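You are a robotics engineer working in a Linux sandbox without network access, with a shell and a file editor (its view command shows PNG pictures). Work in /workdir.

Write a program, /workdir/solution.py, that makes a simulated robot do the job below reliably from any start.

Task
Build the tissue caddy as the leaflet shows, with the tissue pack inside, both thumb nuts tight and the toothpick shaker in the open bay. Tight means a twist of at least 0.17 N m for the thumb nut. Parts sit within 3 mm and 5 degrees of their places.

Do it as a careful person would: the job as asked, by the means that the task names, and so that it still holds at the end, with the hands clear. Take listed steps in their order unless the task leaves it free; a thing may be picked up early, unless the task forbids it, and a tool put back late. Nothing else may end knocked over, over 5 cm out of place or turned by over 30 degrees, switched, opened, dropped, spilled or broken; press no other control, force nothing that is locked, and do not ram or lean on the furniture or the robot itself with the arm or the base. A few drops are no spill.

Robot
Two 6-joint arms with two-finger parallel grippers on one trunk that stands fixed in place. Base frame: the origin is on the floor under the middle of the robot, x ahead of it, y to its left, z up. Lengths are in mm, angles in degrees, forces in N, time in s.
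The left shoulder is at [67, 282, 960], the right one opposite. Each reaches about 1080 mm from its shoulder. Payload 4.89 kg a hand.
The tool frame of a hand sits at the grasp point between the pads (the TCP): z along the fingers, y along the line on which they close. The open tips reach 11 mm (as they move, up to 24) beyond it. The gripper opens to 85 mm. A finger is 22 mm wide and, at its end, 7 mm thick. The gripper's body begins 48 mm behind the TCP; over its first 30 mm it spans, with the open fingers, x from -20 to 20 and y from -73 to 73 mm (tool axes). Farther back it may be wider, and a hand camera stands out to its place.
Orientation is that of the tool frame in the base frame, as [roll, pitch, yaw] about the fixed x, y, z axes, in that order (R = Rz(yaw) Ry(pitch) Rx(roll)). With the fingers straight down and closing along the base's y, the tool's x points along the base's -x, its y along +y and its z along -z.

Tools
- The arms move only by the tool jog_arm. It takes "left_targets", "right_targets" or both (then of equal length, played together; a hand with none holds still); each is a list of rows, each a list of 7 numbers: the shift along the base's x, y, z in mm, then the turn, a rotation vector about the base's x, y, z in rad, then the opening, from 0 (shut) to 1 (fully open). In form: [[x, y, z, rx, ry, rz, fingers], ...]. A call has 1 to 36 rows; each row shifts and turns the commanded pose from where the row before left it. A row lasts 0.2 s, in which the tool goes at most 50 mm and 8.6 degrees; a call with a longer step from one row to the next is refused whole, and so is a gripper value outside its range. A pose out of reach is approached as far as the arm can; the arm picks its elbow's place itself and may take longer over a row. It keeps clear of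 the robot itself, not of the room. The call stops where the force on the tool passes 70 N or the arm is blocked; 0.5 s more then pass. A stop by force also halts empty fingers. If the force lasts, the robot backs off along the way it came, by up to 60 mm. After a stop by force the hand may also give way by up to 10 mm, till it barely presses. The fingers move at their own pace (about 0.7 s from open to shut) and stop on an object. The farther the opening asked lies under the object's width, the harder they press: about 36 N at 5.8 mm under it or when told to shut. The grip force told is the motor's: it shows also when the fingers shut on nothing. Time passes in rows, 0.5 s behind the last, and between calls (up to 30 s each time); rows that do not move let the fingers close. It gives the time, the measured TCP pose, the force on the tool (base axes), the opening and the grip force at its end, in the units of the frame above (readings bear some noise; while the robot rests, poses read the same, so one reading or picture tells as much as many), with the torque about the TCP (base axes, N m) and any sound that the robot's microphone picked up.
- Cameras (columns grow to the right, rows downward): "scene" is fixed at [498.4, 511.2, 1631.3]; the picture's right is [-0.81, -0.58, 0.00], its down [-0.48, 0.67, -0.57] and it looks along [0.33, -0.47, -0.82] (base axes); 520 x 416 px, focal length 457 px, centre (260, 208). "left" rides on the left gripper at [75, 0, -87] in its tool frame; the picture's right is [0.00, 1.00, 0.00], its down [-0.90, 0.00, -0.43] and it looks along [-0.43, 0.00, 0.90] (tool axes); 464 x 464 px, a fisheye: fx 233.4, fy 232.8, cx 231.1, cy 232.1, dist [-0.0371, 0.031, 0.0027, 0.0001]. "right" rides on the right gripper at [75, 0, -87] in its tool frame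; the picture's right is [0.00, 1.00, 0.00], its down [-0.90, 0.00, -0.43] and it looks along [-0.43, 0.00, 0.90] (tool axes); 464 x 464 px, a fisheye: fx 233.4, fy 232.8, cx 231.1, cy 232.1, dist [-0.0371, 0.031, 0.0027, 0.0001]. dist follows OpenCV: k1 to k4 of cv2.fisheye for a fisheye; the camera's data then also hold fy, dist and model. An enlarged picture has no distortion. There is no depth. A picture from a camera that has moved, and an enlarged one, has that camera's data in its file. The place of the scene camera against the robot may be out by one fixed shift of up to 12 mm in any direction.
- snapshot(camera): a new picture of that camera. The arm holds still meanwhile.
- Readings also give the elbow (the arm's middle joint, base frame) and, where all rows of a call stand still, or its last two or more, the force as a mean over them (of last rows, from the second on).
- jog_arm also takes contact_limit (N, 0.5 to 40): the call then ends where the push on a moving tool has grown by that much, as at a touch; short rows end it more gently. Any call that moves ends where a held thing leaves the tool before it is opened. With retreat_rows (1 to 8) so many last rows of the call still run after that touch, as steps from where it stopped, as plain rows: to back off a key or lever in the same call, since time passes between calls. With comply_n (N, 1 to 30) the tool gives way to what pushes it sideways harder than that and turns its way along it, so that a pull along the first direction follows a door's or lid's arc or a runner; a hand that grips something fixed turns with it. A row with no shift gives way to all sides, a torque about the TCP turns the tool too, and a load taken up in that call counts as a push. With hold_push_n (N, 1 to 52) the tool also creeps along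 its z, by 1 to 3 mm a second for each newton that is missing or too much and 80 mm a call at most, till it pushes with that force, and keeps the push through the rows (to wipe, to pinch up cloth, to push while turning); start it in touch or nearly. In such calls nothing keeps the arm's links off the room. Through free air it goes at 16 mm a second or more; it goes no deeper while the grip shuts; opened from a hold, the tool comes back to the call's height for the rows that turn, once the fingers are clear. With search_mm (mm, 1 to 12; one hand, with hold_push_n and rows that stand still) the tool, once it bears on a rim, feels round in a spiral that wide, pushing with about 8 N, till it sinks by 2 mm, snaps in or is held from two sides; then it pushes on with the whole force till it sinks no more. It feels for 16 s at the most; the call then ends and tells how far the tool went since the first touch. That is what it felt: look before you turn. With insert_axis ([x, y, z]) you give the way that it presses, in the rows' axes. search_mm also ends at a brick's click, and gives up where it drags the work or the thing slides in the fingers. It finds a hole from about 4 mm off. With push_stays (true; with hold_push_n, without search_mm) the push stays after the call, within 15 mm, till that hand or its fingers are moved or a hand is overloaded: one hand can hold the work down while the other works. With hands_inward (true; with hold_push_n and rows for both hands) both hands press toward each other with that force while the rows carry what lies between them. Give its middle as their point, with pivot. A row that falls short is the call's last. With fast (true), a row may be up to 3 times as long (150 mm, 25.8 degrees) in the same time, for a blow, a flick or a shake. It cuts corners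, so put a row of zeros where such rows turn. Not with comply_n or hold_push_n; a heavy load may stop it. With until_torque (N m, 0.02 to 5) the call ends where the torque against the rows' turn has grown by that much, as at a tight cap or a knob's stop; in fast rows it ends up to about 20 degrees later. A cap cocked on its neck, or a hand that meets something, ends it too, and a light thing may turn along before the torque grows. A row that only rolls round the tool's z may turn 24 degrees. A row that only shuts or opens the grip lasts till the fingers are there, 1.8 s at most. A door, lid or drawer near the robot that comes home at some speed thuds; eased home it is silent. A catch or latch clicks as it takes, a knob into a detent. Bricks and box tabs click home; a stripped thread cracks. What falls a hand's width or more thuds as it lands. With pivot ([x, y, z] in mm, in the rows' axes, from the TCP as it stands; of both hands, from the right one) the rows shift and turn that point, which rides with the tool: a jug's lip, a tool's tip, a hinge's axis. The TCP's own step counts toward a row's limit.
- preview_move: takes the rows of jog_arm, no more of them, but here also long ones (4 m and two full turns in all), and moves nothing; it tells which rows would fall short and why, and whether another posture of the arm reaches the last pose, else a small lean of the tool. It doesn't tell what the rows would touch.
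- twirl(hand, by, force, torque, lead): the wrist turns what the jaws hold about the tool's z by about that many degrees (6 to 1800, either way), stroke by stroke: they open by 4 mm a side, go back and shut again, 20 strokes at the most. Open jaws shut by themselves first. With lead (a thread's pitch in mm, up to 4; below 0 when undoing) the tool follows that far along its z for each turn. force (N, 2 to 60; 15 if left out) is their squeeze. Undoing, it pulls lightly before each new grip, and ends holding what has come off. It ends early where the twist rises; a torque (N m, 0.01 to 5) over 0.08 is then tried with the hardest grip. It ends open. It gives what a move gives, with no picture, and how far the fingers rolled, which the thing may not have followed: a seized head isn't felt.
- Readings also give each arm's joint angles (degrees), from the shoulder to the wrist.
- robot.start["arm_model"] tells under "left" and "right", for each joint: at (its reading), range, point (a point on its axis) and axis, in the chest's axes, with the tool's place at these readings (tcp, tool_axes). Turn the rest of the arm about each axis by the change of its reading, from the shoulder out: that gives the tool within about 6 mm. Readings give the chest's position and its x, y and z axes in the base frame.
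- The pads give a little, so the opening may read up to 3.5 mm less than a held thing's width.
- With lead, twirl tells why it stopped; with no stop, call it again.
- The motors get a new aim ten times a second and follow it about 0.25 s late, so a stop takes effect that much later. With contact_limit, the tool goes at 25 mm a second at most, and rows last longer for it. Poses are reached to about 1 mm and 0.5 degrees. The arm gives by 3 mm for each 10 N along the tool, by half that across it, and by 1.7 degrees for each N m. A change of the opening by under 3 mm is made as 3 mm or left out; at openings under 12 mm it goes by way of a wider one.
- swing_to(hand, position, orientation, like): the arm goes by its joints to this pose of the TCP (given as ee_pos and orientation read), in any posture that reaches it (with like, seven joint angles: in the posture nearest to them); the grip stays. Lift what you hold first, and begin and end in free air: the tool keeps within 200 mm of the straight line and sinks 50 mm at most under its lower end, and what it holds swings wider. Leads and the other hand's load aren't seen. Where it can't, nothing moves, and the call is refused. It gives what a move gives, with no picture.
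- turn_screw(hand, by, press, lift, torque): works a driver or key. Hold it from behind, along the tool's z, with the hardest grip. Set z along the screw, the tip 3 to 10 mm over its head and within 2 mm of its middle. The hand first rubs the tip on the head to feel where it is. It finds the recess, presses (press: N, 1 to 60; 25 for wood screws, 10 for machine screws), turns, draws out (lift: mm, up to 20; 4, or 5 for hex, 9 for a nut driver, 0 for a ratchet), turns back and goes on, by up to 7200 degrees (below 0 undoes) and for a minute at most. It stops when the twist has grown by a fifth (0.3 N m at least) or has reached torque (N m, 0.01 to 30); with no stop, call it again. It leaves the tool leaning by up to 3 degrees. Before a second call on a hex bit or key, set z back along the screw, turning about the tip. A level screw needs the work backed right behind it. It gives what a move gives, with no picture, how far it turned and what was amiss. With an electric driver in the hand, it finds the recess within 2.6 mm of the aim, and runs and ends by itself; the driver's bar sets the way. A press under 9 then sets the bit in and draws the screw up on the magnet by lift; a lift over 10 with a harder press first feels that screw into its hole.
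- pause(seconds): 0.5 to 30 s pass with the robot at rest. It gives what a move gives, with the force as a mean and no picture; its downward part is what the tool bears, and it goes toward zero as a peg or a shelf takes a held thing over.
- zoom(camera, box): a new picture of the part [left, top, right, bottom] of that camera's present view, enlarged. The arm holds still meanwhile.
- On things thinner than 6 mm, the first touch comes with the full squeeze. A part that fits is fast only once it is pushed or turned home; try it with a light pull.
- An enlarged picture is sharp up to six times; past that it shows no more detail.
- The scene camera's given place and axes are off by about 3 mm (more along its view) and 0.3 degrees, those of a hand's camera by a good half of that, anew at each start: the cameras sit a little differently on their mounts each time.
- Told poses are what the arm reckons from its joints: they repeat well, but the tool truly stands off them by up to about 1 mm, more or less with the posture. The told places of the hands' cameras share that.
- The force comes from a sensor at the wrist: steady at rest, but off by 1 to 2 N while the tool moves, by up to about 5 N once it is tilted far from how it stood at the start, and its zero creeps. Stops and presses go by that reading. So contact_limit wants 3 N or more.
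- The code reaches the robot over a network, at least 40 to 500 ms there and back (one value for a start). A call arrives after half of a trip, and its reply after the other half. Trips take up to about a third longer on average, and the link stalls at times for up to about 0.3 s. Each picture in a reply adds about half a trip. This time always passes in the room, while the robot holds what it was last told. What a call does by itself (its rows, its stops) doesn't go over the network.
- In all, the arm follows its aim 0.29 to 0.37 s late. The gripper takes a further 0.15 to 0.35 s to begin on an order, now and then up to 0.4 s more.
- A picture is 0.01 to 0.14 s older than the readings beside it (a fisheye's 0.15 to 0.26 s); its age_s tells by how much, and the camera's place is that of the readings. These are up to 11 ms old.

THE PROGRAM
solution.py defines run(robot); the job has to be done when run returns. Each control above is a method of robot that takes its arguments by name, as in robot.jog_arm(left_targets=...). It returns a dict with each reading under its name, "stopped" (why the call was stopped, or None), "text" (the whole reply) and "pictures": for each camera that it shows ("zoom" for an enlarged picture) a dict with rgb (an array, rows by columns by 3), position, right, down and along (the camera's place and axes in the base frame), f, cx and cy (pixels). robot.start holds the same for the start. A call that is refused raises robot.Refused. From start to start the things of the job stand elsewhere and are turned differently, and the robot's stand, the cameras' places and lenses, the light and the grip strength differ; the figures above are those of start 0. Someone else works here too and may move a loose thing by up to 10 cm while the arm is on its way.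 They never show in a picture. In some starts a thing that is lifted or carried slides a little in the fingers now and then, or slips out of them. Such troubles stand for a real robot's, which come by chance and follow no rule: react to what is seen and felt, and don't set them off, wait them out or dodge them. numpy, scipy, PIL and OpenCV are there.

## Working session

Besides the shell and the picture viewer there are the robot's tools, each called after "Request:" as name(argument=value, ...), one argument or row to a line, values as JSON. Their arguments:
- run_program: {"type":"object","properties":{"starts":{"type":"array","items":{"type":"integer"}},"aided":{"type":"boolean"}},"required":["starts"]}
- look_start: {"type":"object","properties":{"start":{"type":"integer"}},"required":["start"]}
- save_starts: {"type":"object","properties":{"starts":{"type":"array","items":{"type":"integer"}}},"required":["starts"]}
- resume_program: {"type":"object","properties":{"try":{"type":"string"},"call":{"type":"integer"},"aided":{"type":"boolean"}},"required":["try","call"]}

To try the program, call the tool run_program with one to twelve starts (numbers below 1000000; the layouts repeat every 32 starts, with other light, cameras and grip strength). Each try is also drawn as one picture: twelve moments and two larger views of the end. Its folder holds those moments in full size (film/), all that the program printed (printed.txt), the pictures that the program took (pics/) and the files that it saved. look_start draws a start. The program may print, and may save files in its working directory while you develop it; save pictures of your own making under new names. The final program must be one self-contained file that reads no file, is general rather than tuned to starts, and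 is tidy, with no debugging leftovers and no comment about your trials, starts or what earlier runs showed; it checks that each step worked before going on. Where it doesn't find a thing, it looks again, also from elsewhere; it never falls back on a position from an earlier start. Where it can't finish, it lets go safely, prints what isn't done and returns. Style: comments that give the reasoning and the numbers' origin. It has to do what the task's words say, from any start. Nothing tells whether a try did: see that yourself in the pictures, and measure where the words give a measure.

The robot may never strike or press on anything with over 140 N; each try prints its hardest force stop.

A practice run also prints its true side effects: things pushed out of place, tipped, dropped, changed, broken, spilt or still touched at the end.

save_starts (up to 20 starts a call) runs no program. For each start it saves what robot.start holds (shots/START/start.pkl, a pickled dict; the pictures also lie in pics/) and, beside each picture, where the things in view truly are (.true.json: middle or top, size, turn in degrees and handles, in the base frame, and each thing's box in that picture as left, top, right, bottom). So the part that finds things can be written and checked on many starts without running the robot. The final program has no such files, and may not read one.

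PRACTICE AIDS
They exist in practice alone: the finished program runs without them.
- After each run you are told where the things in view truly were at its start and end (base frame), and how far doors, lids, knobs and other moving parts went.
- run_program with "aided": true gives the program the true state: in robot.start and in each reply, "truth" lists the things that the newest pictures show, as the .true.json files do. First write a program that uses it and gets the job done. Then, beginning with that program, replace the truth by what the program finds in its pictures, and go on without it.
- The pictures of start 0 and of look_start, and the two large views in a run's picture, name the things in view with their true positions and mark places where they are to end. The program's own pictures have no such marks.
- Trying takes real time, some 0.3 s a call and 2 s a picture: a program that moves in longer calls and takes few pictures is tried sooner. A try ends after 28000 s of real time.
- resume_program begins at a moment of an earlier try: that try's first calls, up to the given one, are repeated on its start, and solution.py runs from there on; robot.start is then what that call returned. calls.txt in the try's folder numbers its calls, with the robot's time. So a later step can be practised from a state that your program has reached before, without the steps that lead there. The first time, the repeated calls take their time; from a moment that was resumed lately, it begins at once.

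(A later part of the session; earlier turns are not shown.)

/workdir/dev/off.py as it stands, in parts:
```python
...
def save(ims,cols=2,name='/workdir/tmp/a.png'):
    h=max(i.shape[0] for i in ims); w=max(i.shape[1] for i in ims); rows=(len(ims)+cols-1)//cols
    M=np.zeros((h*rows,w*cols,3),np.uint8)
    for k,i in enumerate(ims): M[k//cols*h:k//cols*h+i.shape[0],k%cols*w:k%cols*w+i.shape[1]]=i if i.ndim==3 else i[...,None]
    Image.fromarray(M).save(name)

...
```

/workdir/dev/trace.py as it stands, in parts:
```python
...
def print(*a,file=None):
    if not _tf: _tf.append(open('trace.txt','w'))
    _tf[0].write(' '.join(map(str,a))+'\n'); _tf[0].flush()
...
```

Request:
run_program(
  starts=[358,359,360,361,362,363,364,365,366,367,368,369],
)

```text
start 358: the program ran to its end; ended at 1396 s after 478 calls; force stops 0; side effects: none; picture: runs/061_start358/film.png
truly, at the start (base frame, mm): caddy frame middle [880.0, -64.0, 787.0], turned -91.0 degrees; cross panel middle [907.0, 144.0, 779.0], turned -2.0 degrees; cross panel middle [911.0, 240.0, 779.0], turned -2.0 degrees; cross panel middle [913.0, 304.0, 779.0], turned -2.0 degrees; long panel middle [914.0, 336.0, 779.0], turned -2.0 degrees; long panel middle [910.0, 208.0, 779.0], turned -2.0 degrees; short panel middle [908.0, 176.0, 779.0], turned -2.0 degrees; short panel middle [912.0, 272.0, 779.0], turned -2.0 degrees; tissue pack middle [736.0, -48.0, 765.0], turned 58.0 degrees; slotted lid middle [882.0, -355.0, 756.0], turned -120.0 degrees; toothpick shaker middle [653.0, -205.0, 783.0], turned 18.0 degrees; thumb nut middle [671.0, 125.0, 747.0], turned -155.0 degrees; thumb nut middle [983.0, -195.0, 747.0], turned 70.0 degrees; lid rest middle [882.0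, -355.0, 746.0], turned -120.0 degrees; panel stand middle [911.0, 240.0, 753.0], turned -92.0 degrees
truly, at the end (base frame, mm): caddy frame middle [760.0, -6.0, 787.0], turned -98.0 degrees; cross panel middle [775.0, 98.0, 787.0], turned -8.0 degrees; cross panel middle [754.0, -51.0, 787.0], turned -8.0 degrees; cross panel middle [746.0, -110.0, 787.0], turned -8.0 degrees; long panel middle [804.0, 19.0, 787.0], turned -98.0 degrees; long panel middle [725.0, 29.0, 787.0], turned -98.0 degrees; short panel middle [711.0, -75.0, 787.0], turned -98.0 degrees; short panel middle [790.0, -85.0, 787.0], turned -98.0 degrees; tissue pack middle [764.0, 24.0, 781.0], turned -98.0 degrees; slotted lid middle [764.0, 24.0, 822.0], turned -98.0 degrees; toothpick shaker middle [750.0, -79.0, 799.0], turned 53.0 degrees; thumb nut middle [735.0, 104.0, 833.0], turned -13.0 degrees; thumb nut middle [794.0, -56.0, 833.0], turned -177.0 degrees; lid rest middle [882.0, -355.0, 746.0], turned -120.0 degrees

start 359: the program ran to its end; ended at 1112 s after 373 calls; force stops 0; side effects: none; picture: runs/061_start359/film.png
truly, at the start (base frame, mm): caddy frame middle [895.0, -79.0, 787.0], turned 104.0 degrees; cross panel middle [768.0, 145.0, 779.0], turned 0.0 degrees; cross panel middle [767.0, 241.0, 779.0], turned 0.0 degrees; cross panel middle [767.0, 305.0, 779.0], turned 0.0 degrees; long panel middle [767.0, 337.0, 779.0], turned 0.0 degrees; long panel middle [768.0, 209.0, 779.0], turned 0.0 degrees; short panel middle [768.0, 177.0, 779.0], turned 0.0 degrees; short panel middle [767.0, 273.0, 779.0], turned 0.0 degrees; tissue pack middle [762.0, -304.0, 765.0], turned 74.0 degrees; slotted lid middle [913.0, -355.0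, 756.0], turned -107.0 degrees; toothpick shaker middle [723.0, -81.0, 783.0], turned 10.0 degrees; thumb nut middle [872.0, 132.0, 747.0], turned 151.0 degrees; thumb nut middle [667.0, -47.0, 747.0], turned -78.0 degrees; panel stand middle [767.0, 241.0, 753.0], turned -90.0 degrees
truly, at the end (base frame, mm): caddy frame middle [767.0, -31.0, 787.0], turned 79.0 degrees; cross panel middle [776.0, 13.0, 787.0], turned -11.0 degrees; cross panel middle [749.0, -134.0, 787.0], turned -11.0 degrees; cross panel middle [787.0, 72.0, 787.0], turned -11.0 degrees; long panel middle [801.0, -67.0, 787.0], turned -101.0 degrees; long panel middle [723.0, -53.0, 787.0], turned -101.0 degrees; short panel middle [820.0, 36.0, 787.0], turned -100.0 degrees; short panel middle [742.0, 49.0, 787.0], turned -101.0 degrees; tissue pack middle [762.0, -61.0, 781.0], turned 80.0 degrees; slotted lid middle [762.0, -61.0, 822.0], turned -100.0 degrees; toothpick shaker middle [782.0, 43.0, 799.0], turned 51.0 degrees; thumb nut middle [736.0, 20.0, 833.0], turned -163.0 degrees; thumb nut middle [787.0, -142.0, 833.0], turned 35.0 degrees; panel stand middle [767.0, 241.0, 753.0], turned -90.0 degrees

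start 360: the program ran to its end; ended at 1319 s after 451 calls; force stops 0; side effects: none; picture: runs/061_start360/film.png
truly, at the start (base frame, mm): caddy frame middle [978.0, -121.0, 787.0], turned -98.0 degrees; cross panel middle [736.0, 73.0, 779.0], turned -10.0 degrees; cross panel middle [751.0, 168.0, 779.0], turned -10.0 degrees; cross panel middle [762.0, 231.0, 779.0], turned -10.0 degrees; long panel middle [767.0, 263.0, 779.0], turned -10.0 degrees; long panel middle [746.0, 137.0, 779.0], turned -10.0 degrees; short panel middle [741.0, 105.0, 779.0], turned -10.0 degrees; short panel middle [757.0, 200.0, 779.0], turned -10.0 degrees; tissue pack middle [816.0, -324.0, 765.0], turned -71.0 degrees; slotted lid middle [951.0, -363.0, 756.0], turned -102.0 degrees; toothpick shaker middle [791.0, -63.0, 783.0], turned 62.0 degrees; thumb nut middle [856.0, 100.0, 747.0], turned -171.0 degrees; thumb nut middle [755.0, -426.0, 747.0], turned -66.0 degrees; panel stand middle [751.0, 168.0, 753.0], turned -100.0 degrees
truly, at the end (base frame, mm): caddy frame middle [769.0, -21.0, 787.0], turned -2.0 degrees; cross panel middle [874.0, -25.0, 787.0], turned 88.0 degrees; cross panel middle [664.0, -18.0, 787.0], turned -91.0 degrees; cross panel middle [814.0, -23.0, 787.0], turned -92.0 degrees; long panel middle [738.0, -60.0, 787.0], turned -2.0 degrees; long panel middle [740.0, 20.0, 787.0], turned -2.0 degrees; short panel middle [843.0, -63.0, 787.0], turned -2.0 degrees; short panel middle [845.0, 17.0, 787.0], turned -2.0 degrees; tissue pack middle [739.0, -20.0, 781.0], turned -1.0 degrees; slotted lid middle [739.0, -21.0, 822.0], turned 178.0 degrees; toothpick shaker middle [845.0, -24.0, 799.0], turned -174.0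 degrees; thumb nut middle [815.0, 18.0, 833.0], turned -59.0 degrees; thumb nut middle [663.0, -58.0, 833.0], turned -81.0 degrees; panel stand middle [751.0, 167.0, 753.0], turned -99.0 degrees

start 361: the program ran to its end; ended at 1228 s after 436 calls; force stops 0; side effects: none; picture: runs/061_start361/film.png
truly, at the start (base frame, mm): caddy frame middle [874.0, -11.0, 787.0], turned 107.0 degrees; cross panel middle [908.0, 174.0, 779.0], turned 30.0 degrees; cross panel middle [860.0, 257.0, 779.0], turned 30.0 degrees; cross panel middle [828.0, 312.0, 779.0], turned 30.0 degrees; long panel middle [812.0, 340.0, 779.0], turned 30.0 degrees; long panel middle [876.0, 229.0, 779.0], turned 30.0 degrees; short panel middle [892.0, 202.0, 779.0], turned 30.0 degrees; short panel middle [844.0, 285.0, 779.0], turned 30.0 degrees; tissue pack middle [780.0, -272.0, 765.0], turned -38.0 degrees; slotted lid middle [929.0, -296.0, 756.0], turned -85.0 degrees; toothpick shaker middle [649.0, 101.0, 783.0], turned -107.0 degrees; thumb nut middle [619.0, 32.0, 747.0], turned 92.0 degrees; thumb nut middle [720.0, 84.0, 747.0], turned -68.0 degrees; panel stand middle [860.0, 257.0, 753.0], turned -60.0 degrees
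truly, at the end (base frame, mm): caddy frame middle [777.0, -33.0, 787.0], turned 62.0 degrees; cross panel middle [799.0, 7.0, 787.0], turned -28.0 degrees; cross panel middle [826.0, 61.0, 787.0], turned -28.0 degrees; cross panel middle [729.0, -126.0, 787.0], turned -28.0 degrees; long panel middle [798.0, -79.0, 787.0], turned 62.0 degrees; long panel middle [728.0, -41.0, 787.0], turned 62.0 degrees; short panel middle [848.0, 16.0, 787.0], turned 62.0 degrees; short panel middle [777.0, 52.0, 787.0], turned 62.0 degrees; tissue pack middle [764.0, -60.0, 781.0], turned 63.0 degrees; slotted lid middle [764.0, -59.0, 822.0], turned 63.0 degrees; toothpick shaker middle [812.0, 34.0, 799.0], turned -78.0 degrees; thumb nut middle [763.0, 26.0, 833.0], turned -113.0 degrees; thumb nut middle [764.0, -144.0, 833.0], turned 31.0 degrees; panel stand middle [860.0, 257.0, 753.0], turned -60.0 degrees

start 362: the program ran to its end; ended at 1123 s after 368 calls; force stops 0; side effects: none; picture: runs/061_start362/film.png
truly, at the start (base frame, mm): caddy frame middle [915.0, -84.0, 787.0], turned 93.0 degrees; cross panel middle [889.0, 128.0, 779.0], turned -13.0 degrees; cross panel middle [911.0, 221.0, 779.0], turned -13.0 degrees; cross panel middle [925.0, 284.0, 779.0], turned -13.0 degrees; long panel middle [932.0, 315.0, 779.0], turned -13.0 degrees; long panel middle [904.0, 190.0, 779.0], turned -13.0 degrees; short panel middle [896.0, 159.0, 779.0], turned -13.0 degrees; short panel middle [918.0, 253.0, 779.0], turned -13.0 degrees; tissue pack middle [660.0, -306.0, 765.0], turned -74.0 degrees; slotted lid middle [920.0, -365.0, 756.0], turned -83.0 degrees; toothpick shaker middle [764.0, -126.0, 783.0], turned -97.0 degrees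; thumb nut middle [664.0, 222.0, 747.0], turned 1.0 degrees; thumb nut middle [641.0, -156.0, 747.0], turned -104.0 degrees; lid rest middle [920.0, -365.0, 746.0], turned -83.0 degrees
truly, at the end (base frame, mm): caddy frame middle [767.0, 55.0, 787.0], turned 103.0 degrees; cross panel middle [744.0, 157.0, 787.0], turned 13.0 degrees; cross panel middle [758.0, 99.0, 787.0], turned 13.0 degrees; cross panel middle [791.0, -47.0, 787.0], turned 13.0 degrees; long panel middle [812.0, 35.0, 787.0], turned -77.0 degrees; long panel middle [735.0, 16.0, 787.0], turned -78.0 degrees; short panel middle [789.0, 137.0, 787.0], turned -78.0 degrees; short panel middle [712.0, 119.0, 787.0], turned -77.0 degrees; tissue pack middle [773.0, 26.0, 781.0], turned 104.0 degrees; slotted lid middle [774.0, 26.0, 822.0], turned 103.0 degrees; toothpick shaker middle [751.0, 128.0, 799.0], turned -22.0 degrees; thumb nut middle [829.0, -39.0, 833.0], turned 60.0 degrees; thumb nut middle [718.0, 90.0, 833.0], turned 10.0 degrees

start 363: the program ran to its end; ended at 1054 s after 377 calls; force stops 0; side effects: none; picture: runs/061_start363/film.png
truly, at the start (base frame, mm): caddy frame middle [860.0, -37.0, 787.0], turned -104.0 degrees; cross panel middle [824.0, 185.0, 779.0], turned 4.0 degrees; cross panel middle [817.0, 280.0, 779.0], turned 4.0 degrees; cross panel middle [812.0, 344.0, 779.0], turned 4.0 degrees; long panel middle [810.0, 376.0, 779.0], turned 4.0 degrees; long panel middle [819.0, 248.0, 779.0], turned 4.0 degrees; short panel middle [822.0, 216.0, 779.0], turned 4.0 degrees; short panel middle [815.0, 312.0, 779.0], turned 4.0 degrees; tissue pack middle [690.0, -245.0, 765.0], turned -137.0 degrees; slotted lid middle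 [847.0, -313.0, 756.0], turned -105.0 degrees; toothpick shaker middle [967.0, 142.0, 783.0], turned 45.0 degrees; thumb nut middle [671.0, 30.0, 747.0], turned -31.0 degrees; thumb nut middle [1006.0, -211.0, 747.0], turned 177.0 degrees; lid rest middle [847.0, -313.0, 746.0], turned -105.0 degrees; panel stand middle [817.0, 280.0, 753.0], turned -86.0 degrees
truly, at the end (base frame, mm): caddy frame middle [775.0, 2.0, 787.0], turned -104.0 degrees; cross panel middle [765.0, -42.0, 787.0], turned -14.0 degrees; cross panel middle [800.0, 104.0, 787.0], turned -14.0 degrees; cross panel middle [750.0, -100.0, 787.0], turned -14.0 degrees; long panel middle [744.0, 40.0, 787.0], turned -104.0 degrees; long panel middle [821.0, 22.0, 787.0], turned -104.0 degrees; short panel middle [718.0, -61.0, 787.0], turned -104.0 degrees; short panel middle [796.0, -80.0, 787.0], turned -103.0 degrees; tissue pack middle [783.0, 31.0, 781.0], turned -103.0 degrees; slotted lid middle [783.0, 32.0, 822.0], turned -104.0 degrees; toothpick shaker middle [759.0, -70.0, 799.0], turned 132.0 degrees; thumb nut middle [761.0, 113.0, 833.0], turned 107.0 degrees; thumb nut middle [803.0, -51.0, 833.0], turned -23.0 degrees; panel stand middle [817.0, 281.0, 753.0], turned -86.0 degrees; lid rest middle [847.0, -313.0, 746.0], turned -105.0 degrees

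start 364: the program ran to its end; ended at 1253 s after 416 calls; force stops 0; side effects: none; picture: runs/061_start364/film.png
truly, at the start (base frame, mm): caddy frame middle [820.0, -103.0, 787.0], turned -87.0 degrees; cross panel middle [781.0, 142.0, 779.0], turned -37.0 degrees; cross panel middle [838.0, 219.0, 779.0], turned -37.0 degrees; cross panel middle [876.0, 271.0, 779.0], turned -37.0 degrees; long panel middle [895.0, 296.0, 779.0], turned -37.0 degrees; long panel middle [819.0, 194.0, 779.0], turned -37.0 degrees; short panel middle [800.0, 168.0, 779.0], turned -37.0 degrees; short panel middle [857.0, 245.0, 779.0], turned -37.0 degrees; tissue pack middle [754.0, -409.0, 765.0], turned -160.0 degrees; slotted lid middle [895.0, -334.0, 756.0], turned -95.0 degrees; toothpick shaker middle [648.0, 78.0, 783.0], turned -32.0 degrees; thumb nut middle [714.0, -12.0, 747.0], turned 134.0 degrees; thumb nut middle [934.0, 1.0, 747.0], turned -52.0 degrees; panel stand middle [838.0, 219.0, 753.0], turned -127.0 degrees; lid rest middle [895.0, -334.0, 746.0], turned -95.0 degrees
truly, at the end (base frame, mm): caddy frame middle [752.0, -52.0, 787.0], turned -119.0 degrees; cross panel middle [731.0, -91.0, 787.0], turned -29.0 degrees; cross panel middle [803.0, 40.0, 787.0], turned -28.0 degrees; cross panel middle [702.0, -144.0, 787.0], turned -29.0 degrees; long panel middle [801.0, -45.0, 787.0], turned 61.0 degrees; long panel middle [731.0, -6.0, 787.0], turned 61.0 degrees; short panel middle [751.0, -137.0, 787.0], turned -119.0 degrees; short panel middle [681.0, -99.0, 787.0], turned -119.0 degrees; tissue pack middle [766.0, -26.0, 781.0], turned -118.0 degrees; slotted lid middle [766.0, -25.0, 822.0], turned -119.0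 degrees; toothpick shaker middle [716.0, -119.0, 799.0], turned -157.0 degrees; thumb nut middle [767.0, 60.0, 833.0], turned -125.0 degrees; thumb nut middle [766.0, -110.0, 833.0], turned -4.0 degrees; panel stand middle [838.0, 219.0, 753.0], turned -127.0 degrees

start 365: the program ran to its end; ended at 1030 s after 338 calls; force stops 0; side effects: none; picture: runs/061_start365/film.png
truly, at the start (base frame, mm): caddy frame middle [794.0, -21.0, 787.0], turned 169.0 degrees; cross panel middle [869.0, 139.0, 779.0], turned 31.0 degrees; cross panel middle [820.0, 222.0, 779.0], turned 31.0 degrees; cross panel middle [787.0, 277.0, 779.0], turned 31.0 degrees; long panel middle [771.0, 304.0, 779.0], turned 31.0 degrees; long panel middle [836.0, 194.0, 779.0], turned 31.0 degrees; short panel middle [853.0, 167.0, 779.0], turned 31.0 degrees; short panel middle [804.0, 249.0, 779.0], turned 31.0 degrees; tissue pack middle [775.0, -208.0, 765.0], turned 88.0 degrees; slotted lid middle [948.0, -342.0, 756.0], turned -74.0 degrees; toothpick shaker middle [984.0, 41.0, 783.0], turned -151.0 degrees; thumb nut middle [924.0, -154.0, 747.0], turned 160.0 degrees; thumb nut middle [669.0, -287.0, 747.0], turned 169.0 degrees; lid rest middle [948.0, -342.0, 746.0], turned -74.0 degrees; panel stand middle [820.0, 222.0, 753.0], turned -59.0 degrees
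truly, at the end (base frame, mm): caddy frame middle [747.0, -47.0, 787.0], turned -153.0 degrees; cross panel middle [707.0, -68.0, 787.0], turned -63.0 degrees; cross panel middle [840.0, 1.0, 787.0], turned -63.0 degrees; cross panel middle [654.0, -96.0, 787.0], turned -63.0 degrees; long panel middle [755.0, 2.0, 787.0], turned 27.0 degrees; long panel middle [792.0, -68.0, 787.0], turned 27.0 degrees; short panel middle [662.0, -46.0, 787.0], turned 27.0 degrees; short panel middle [699.0, -117.0, 787.0], turned 27.0 degrees; tissue pack middle [774.0, -33.0, 781.0], turned 27.0 degrees; slotted lid middle [774.0, -32.0, 822.0], turned 27.0 degrees; toothpick shaker middle [682.0, -81.0, 799.0], turned -73.0 degrees; thumb nut middle [725.0, -103.0, 833.0], turned -74.0 degrees; thumb nut middle [822.0, 37.0, 833.0], turned -42.0 degrees; panel stand middle [821.0, 221.0, 753.0], turned -59.0 degrees

start 366: the program ran to its end; ended at 1204 s after 408 calls; force stops 0; side effects: none; picture: runs/061_start366/film.png
truly, at the start (base frame, mm): caddy frame middle [882.0, -8.0, 787.0], turned -85.0 degrees; cross panel middle [849.0, 169.0, 779.0], turned 1.0 degrees; cross panel middle [848.0, 265.0, 779.0], turned 1.0 degrees; cross panel middle [847.0, 329.0, 779.0], turned 1.0 degrees; long panel middle [847.0, 361.0, 779.0], turned 1.0 degrees; long panel middle [848.0, 233.0, 779.0], turned 1.0 degrees; short panel middle [849.0, 201.0, 779.0], turned 1.0 degrees; short panel middle [848.0, 297.0, 779.0], turned 1.0 degrees; tissue pack middle [726.0, -265.0, 765.0], turned 165.0 degrees; slotted lid middle [899.0, -282.0, 756.0], turned -76.0 degrees; toothpick shaker middle [718.0, -43.0, 783.0], turned -10.0 degrees; thumb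 nut middle [736.0, 166.0, 747.0], turned 168.0 degrees; thumb nut middle [683.0, 17.0, 747.0], turned -23.0 degrees; panel stand middle [848.0, 265.0, 753.0], turned -89.0 degrees
truly, at the end (base frame, mm): caddy frame middle [779.0, -21.0, 787.0], turned -114.0 degrees; cross panel middle [761.0, -63.0, 787.0], turned -24.0 degrees; cross panel middle [823.0, 74.0, 787.0], turned -24.0 degrees; cross panel middle [737.0, -117.0, 787.0], turned -24.0 degrees; long panel middle [755.0, 22.0, 787.0], turned 66.0 degrees; long panel middle [828.0, -11.0, 787.0], turned 66.0 degrees; short panel middle [712.0, -74.0, 787.0], turned -114.0 degrees; short panel middle [785.0, -106.0, 787.0], turned -114.0 degrees; tissue pack middle [790.0, 6.0, 781.0], turned -114.0 degrees; slotted lid middle [791.0, 6.0, 822.0], turned 66.0 degrees; toothpick shaker middle [748.0, -90.0, 799.0], turned -131.0 degrees; thumb nut middle [786.0, 91.0, 833.0], turned -86.0 degrees; thumb nut middle [797.0, -79.0, 833.0], turned 89.0 degrees; panel stand middle [848.0, 265.0, 753.0], turned -89.0 degrees

start 367: the program ran to its end; ended at 1274 s after 401 calls; force stops 0; side effects: none; picture: runs/061_start367/film.png
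truly, at the start (base frame, mm): caddy frame middle [910.0, 27.0, 787.0], turned 97.0 degrees; cross panel middle [668.0, 215.0, 779.0], turned -32.0 degrees; cross panel middle [720.0, 296.0, 779.0], turned -32.0 degrees; cross panel middle [754.0, 350.0, 779.0], turned -32.0 degrees; long panel middle [771.0, 377.0, 779.0], turned -32.0 degrees; long panel middle [702.0, 269.0, 779.0], turned -32.0 degrees; short panel middle [685.0, 242.0, 779.0], turned -32.0 degrees; short panel middle [737.0, 323.0, 779.0], turned -32.0 degrees; tissue pack middle [758.0, -260.0, 765.0], turned 69.0 degrees; slotted lid middle [926.0, -218.0, 756.0], turned -121.0 degrees; toothpick shaker middle [719.0, -114.0, 783.0], turned 128.0 degrees; thumb nut middle [746.0, 63.0, 747.0], turned -89.0 degrees; thumb nut middle [788.0, 50.0, 747.0], turned 175.0 degrees; panel stand middle [720.0, 296.0, 753.0], turned -122.0 degrees
truly, at the end (base frame, mm): caddy frame middle [782.0, 45.0, 787.0], turned 107.0 degrees; cross panel middle [770.0, 88.0, 787.0], turned 17.0 degrees; cross panel middle [814.0, -55.0, 787.0], turned 17.0 degrees; cross panel middle [752.0, 146.0, 787.0], turned 17.0 degrees; long panel middle [829.0, 29.0, 787.0], turned -73.0 degrees; long panel middle [753.0, 5.0, 787.0], turned -73.0 degrees; short panel middle [798.0, 128.0, 787.0], turned -73.0 degrees; short panel middle [722.0, 104.0, 787.0], turned -73.0 degrees; tissue pack middle [789.0, 16.0, 781.0], turned 108.0 degrees; slotted lid middle [791.0, 17.0, 822.0], turned -73.0 degrees; toothpick shaker middle [760.0, 118.0, 799.0], turned -162.0 degrees; thumb nut middle [731.0, 76.0, 833.0], turned 37.0 degrees; thumb nut middle [851.0, -43.0, 833.0], turned -110.0 degrees; panel stand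 middle [719.0, 295.0, 753.0], turned -122.0 degrees

start 368: the program ran to its end; ended at 1224 s after 444 calls; force stops 0; side effects: none; picture: runs/061_start368/film.png
truly, at the start (base frame, mm): caddy frame middle [913.0, -127.0, 787.0], turned -100.0 degrees; cross panel middle [732.0, 17.0, 779.0], turned -13.0 degrees; cross panel middle [752.0, 111.0, 779.0], turned -13.0 degrees; cross panel middle [766.0, 173.0, 779.0], turned -13.0 degrees; long panel middle [773.0, 204.0, 779.0], turned -13.0 degrees; long panel middle [745.0, 79.0, 779.0], turned -13.0 degrees; short panel middle [738.0, 48.0, 779.0], turned -13.0 degrees; short panel middle [759.0, 142.0, 779.0], turned -13.0 degrees; tissue pack middle [750.0, -175.0, 765.0], turned -139.0 degrees; slotted lid middle [859.0, -427.0, 756.0], turned -56.0 degrees; toothpick shaker middle [724.0, -67.0, 783.0], turned 27.0 degrees; thumb nut middle [657.0, -314.0, 747.0], turned -76.0 degrees; thumb nut middle [736.0, -275.0, 747.0], turned -147.0 degrees; panel stand middle [752.0, 111.0, 753.0], turned -103.0 degrees; lid rest middle [859.0, -427.0, 746.0], turned -56.0 degrees
truly, at the end (base frame, mm): caddy frame middle [740.0, -113.0, 787.0], turned -158.0 degrees; cross panel middle [699.0, -131.0, 787.0], turned -68.0 degrees; cross panel middle [838.0, -74.0, 787.0], turned -68.0 degrees; cross panel middle [643.0, -154.0, 787.0], turned -68.0 degrees; long panel middle [783.0, -139.0, 787.0], turned 22.0 degrees; long panel middle [753.0, -65.0, 787.0], turned 22.0 degrees; short panel middle [656.0, -104.0, 787.0], turned 22.0 degrees; short panel middle [687.0, -178.0, 787.0], turned 22.0 degrees; tissue pack middle [767.0, -102.0, 781.0], turned -158.0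 degrees; slotted lid middle [768.0, -102.0, 822.0], turned 22.0 degrees; toothpick shaker middle [672.0, -141.0, 799.0], turned 146.0 degrees; thumb nut middle [822.0, -36.0, 833.0], turned -96.0 degrees; thumb nut middle [713.0, -167.0, 833.0], turned -110.0 degrees; lid rest middle [859.0, -427.0, 746.0], turned -56.0 degrees; panel stand middle [752.0, 110.0, 753.0], turned -103.0 degrees

start 369: the program ran to its end; ended at 1292 s after 419 calls; force stops 0; side effects: none; picture: runs/061_start369/film.png
truly, at the start (base frame, mm): caddy frame middle [760.0, 7.0, 787.0], turned 18.0 degrees; cross panel middle [849.0, 140.0, 779.0], turned -16.0 degrees; cross panel middle [876.0, 232.0, 779.0], turned -16.0 degrees; cross panel middle [894.0, 293.0, 779.0], turned -16.0 degrees; long panel middle [903.0, 324.0, 779.0], turned -16.0 degrees; long panel middle [867.0, 201.0, 779.0], turned -16.0 degrees; short panel middle [858.0, 170.0, 779.0], turned -16.0 degrees; short panel middle [885.0, 263.0, 779.0], turned -16.0 degrees; tissue pack middle [718.0, -194.0, 765.0], turned -84.0 degrees; slotted lid middle [850.0, -269.0, 756.0], turned -104.0 degrees; toothpick shaker middle [663.0, 142.0, 783.0], turned 79.0 degrees; thumb nut middle [759.0, 171.0, 747.0], turned -162.0 degrees; thumb nut middle [1021.0, -245.0, 747.0], turned -7.0 degrees; lid rest middle [850.0, -269.0, 746.0], turned -104.0 degrees; panel stand middle [876.0, 232.0, 753.0], turned -106.0 degrees
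truly, at the end (base frame, mm): caddy frame middle [748.0, 8.0, 787.0], turned 12.0 degrees; cross panel middle [792.0, 18.0, 787.0], turned -78.0 degrees; cross panel middle [851.0, 30.0, 787.0], turned -78.0 degrees; cross panel middle [646.0, -13.0, 787.0], turned -78.0 degrees; long panel middle [728.0, -37.0, 787.0], turned 12.0 degrees; long panel middle [711.0, 41.0, 787.0], turned 12.0 degrees; short panel middle [831.0, -16.0, 787.0], turned 12.0 degrees; short panel middle [813.0, 63.0, 787.0], turned 12.0 degrees; tissue pack middle [718.0, 2.0, 781.0], turned -168.0 degrees; slotted lid middle [719.0, 1.0, 822.0], turned -168.0 degrees; toothpick shaker middle [822.0, 23.0, 799.0], turned 126.0 degrees; thumb nut middle [654.0, -53.0, 833.0], turned -78.0 degrees; thumb nut middle [784.0, 56.0, 833.0], turned 80.0 degrees; lid rest middle [850.0, -269.0, 746.0], turned -104.0 degrees
```

```bash
cd /workdir; wc -c runs/061_*/printed.txt | tail -13; cmp solution.py runs/061_start369/solution.py && echo "solution.py is the tried file"; grep -n "open(\|pickle\|truth" solution.py; python3 - <<'E'
from PIL import Image
import glob
fs=sorted(glob.glob('runs/061_*/film.png')); im=Image.new('RGB',(1600,960))
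for i,f in enumerate(fs):
    last=sorted(glob.glob(f.replace('film.png','film/*')))
    p=Image.open(f).convert('RGB').crop((995,400,1245,600)) if not last else Image.open([x for x in last if x.endswith('.png') or x.endswith('.jpg')][-1]).convert('RGB')
    im.paste(p.resize((400,320),Image.LANCZOS),(400*(i%4),320*(i//4)))
im.save('tmp/ends.png'); print([x.split('/')[-1] for x in last])
E
```

```text
0 runs/061_start358/printed.txt
0 runs/061_start359/printed.txt
0 runs/061_start360/printed.txt
0 runs/061_start361/printed.txt
0 runs/061_start362/printed.txt
0 runs/061_start363/printed.txt
0 runs/061_start364/printed.txt
0 runs/061_start365/printed.txt
0 runs/061_start366/printed.txt
0 runs/061_start367/printed.txt
0 runs/061_start368/printed.txt
0 runs/061_start369/printed.txt
0 total
solution.py is the tried file
['00_0s.png', '01_42s.png', '02_78s.png', '03_124s.png', '04_184s.png', '05_260s.png', '06_408s.png', '07_565s.png', '08_742s.png', '09_944s.png', '10_1151s.png', '11_1292s.png']
```

View /workdir/tmp/ends.png

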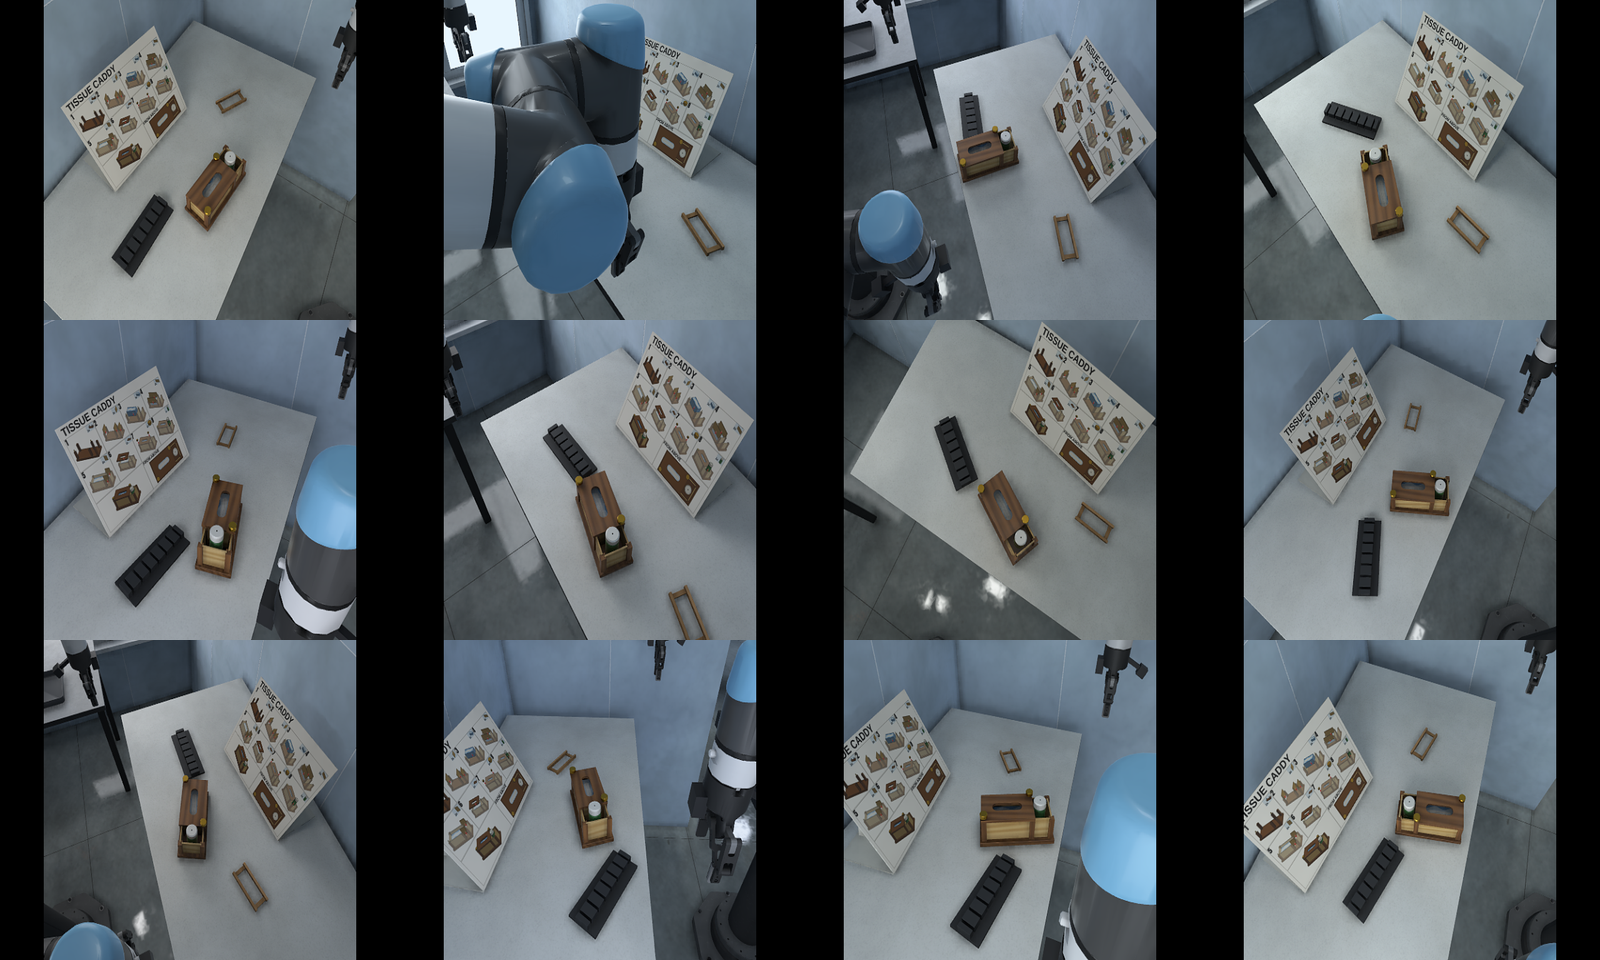

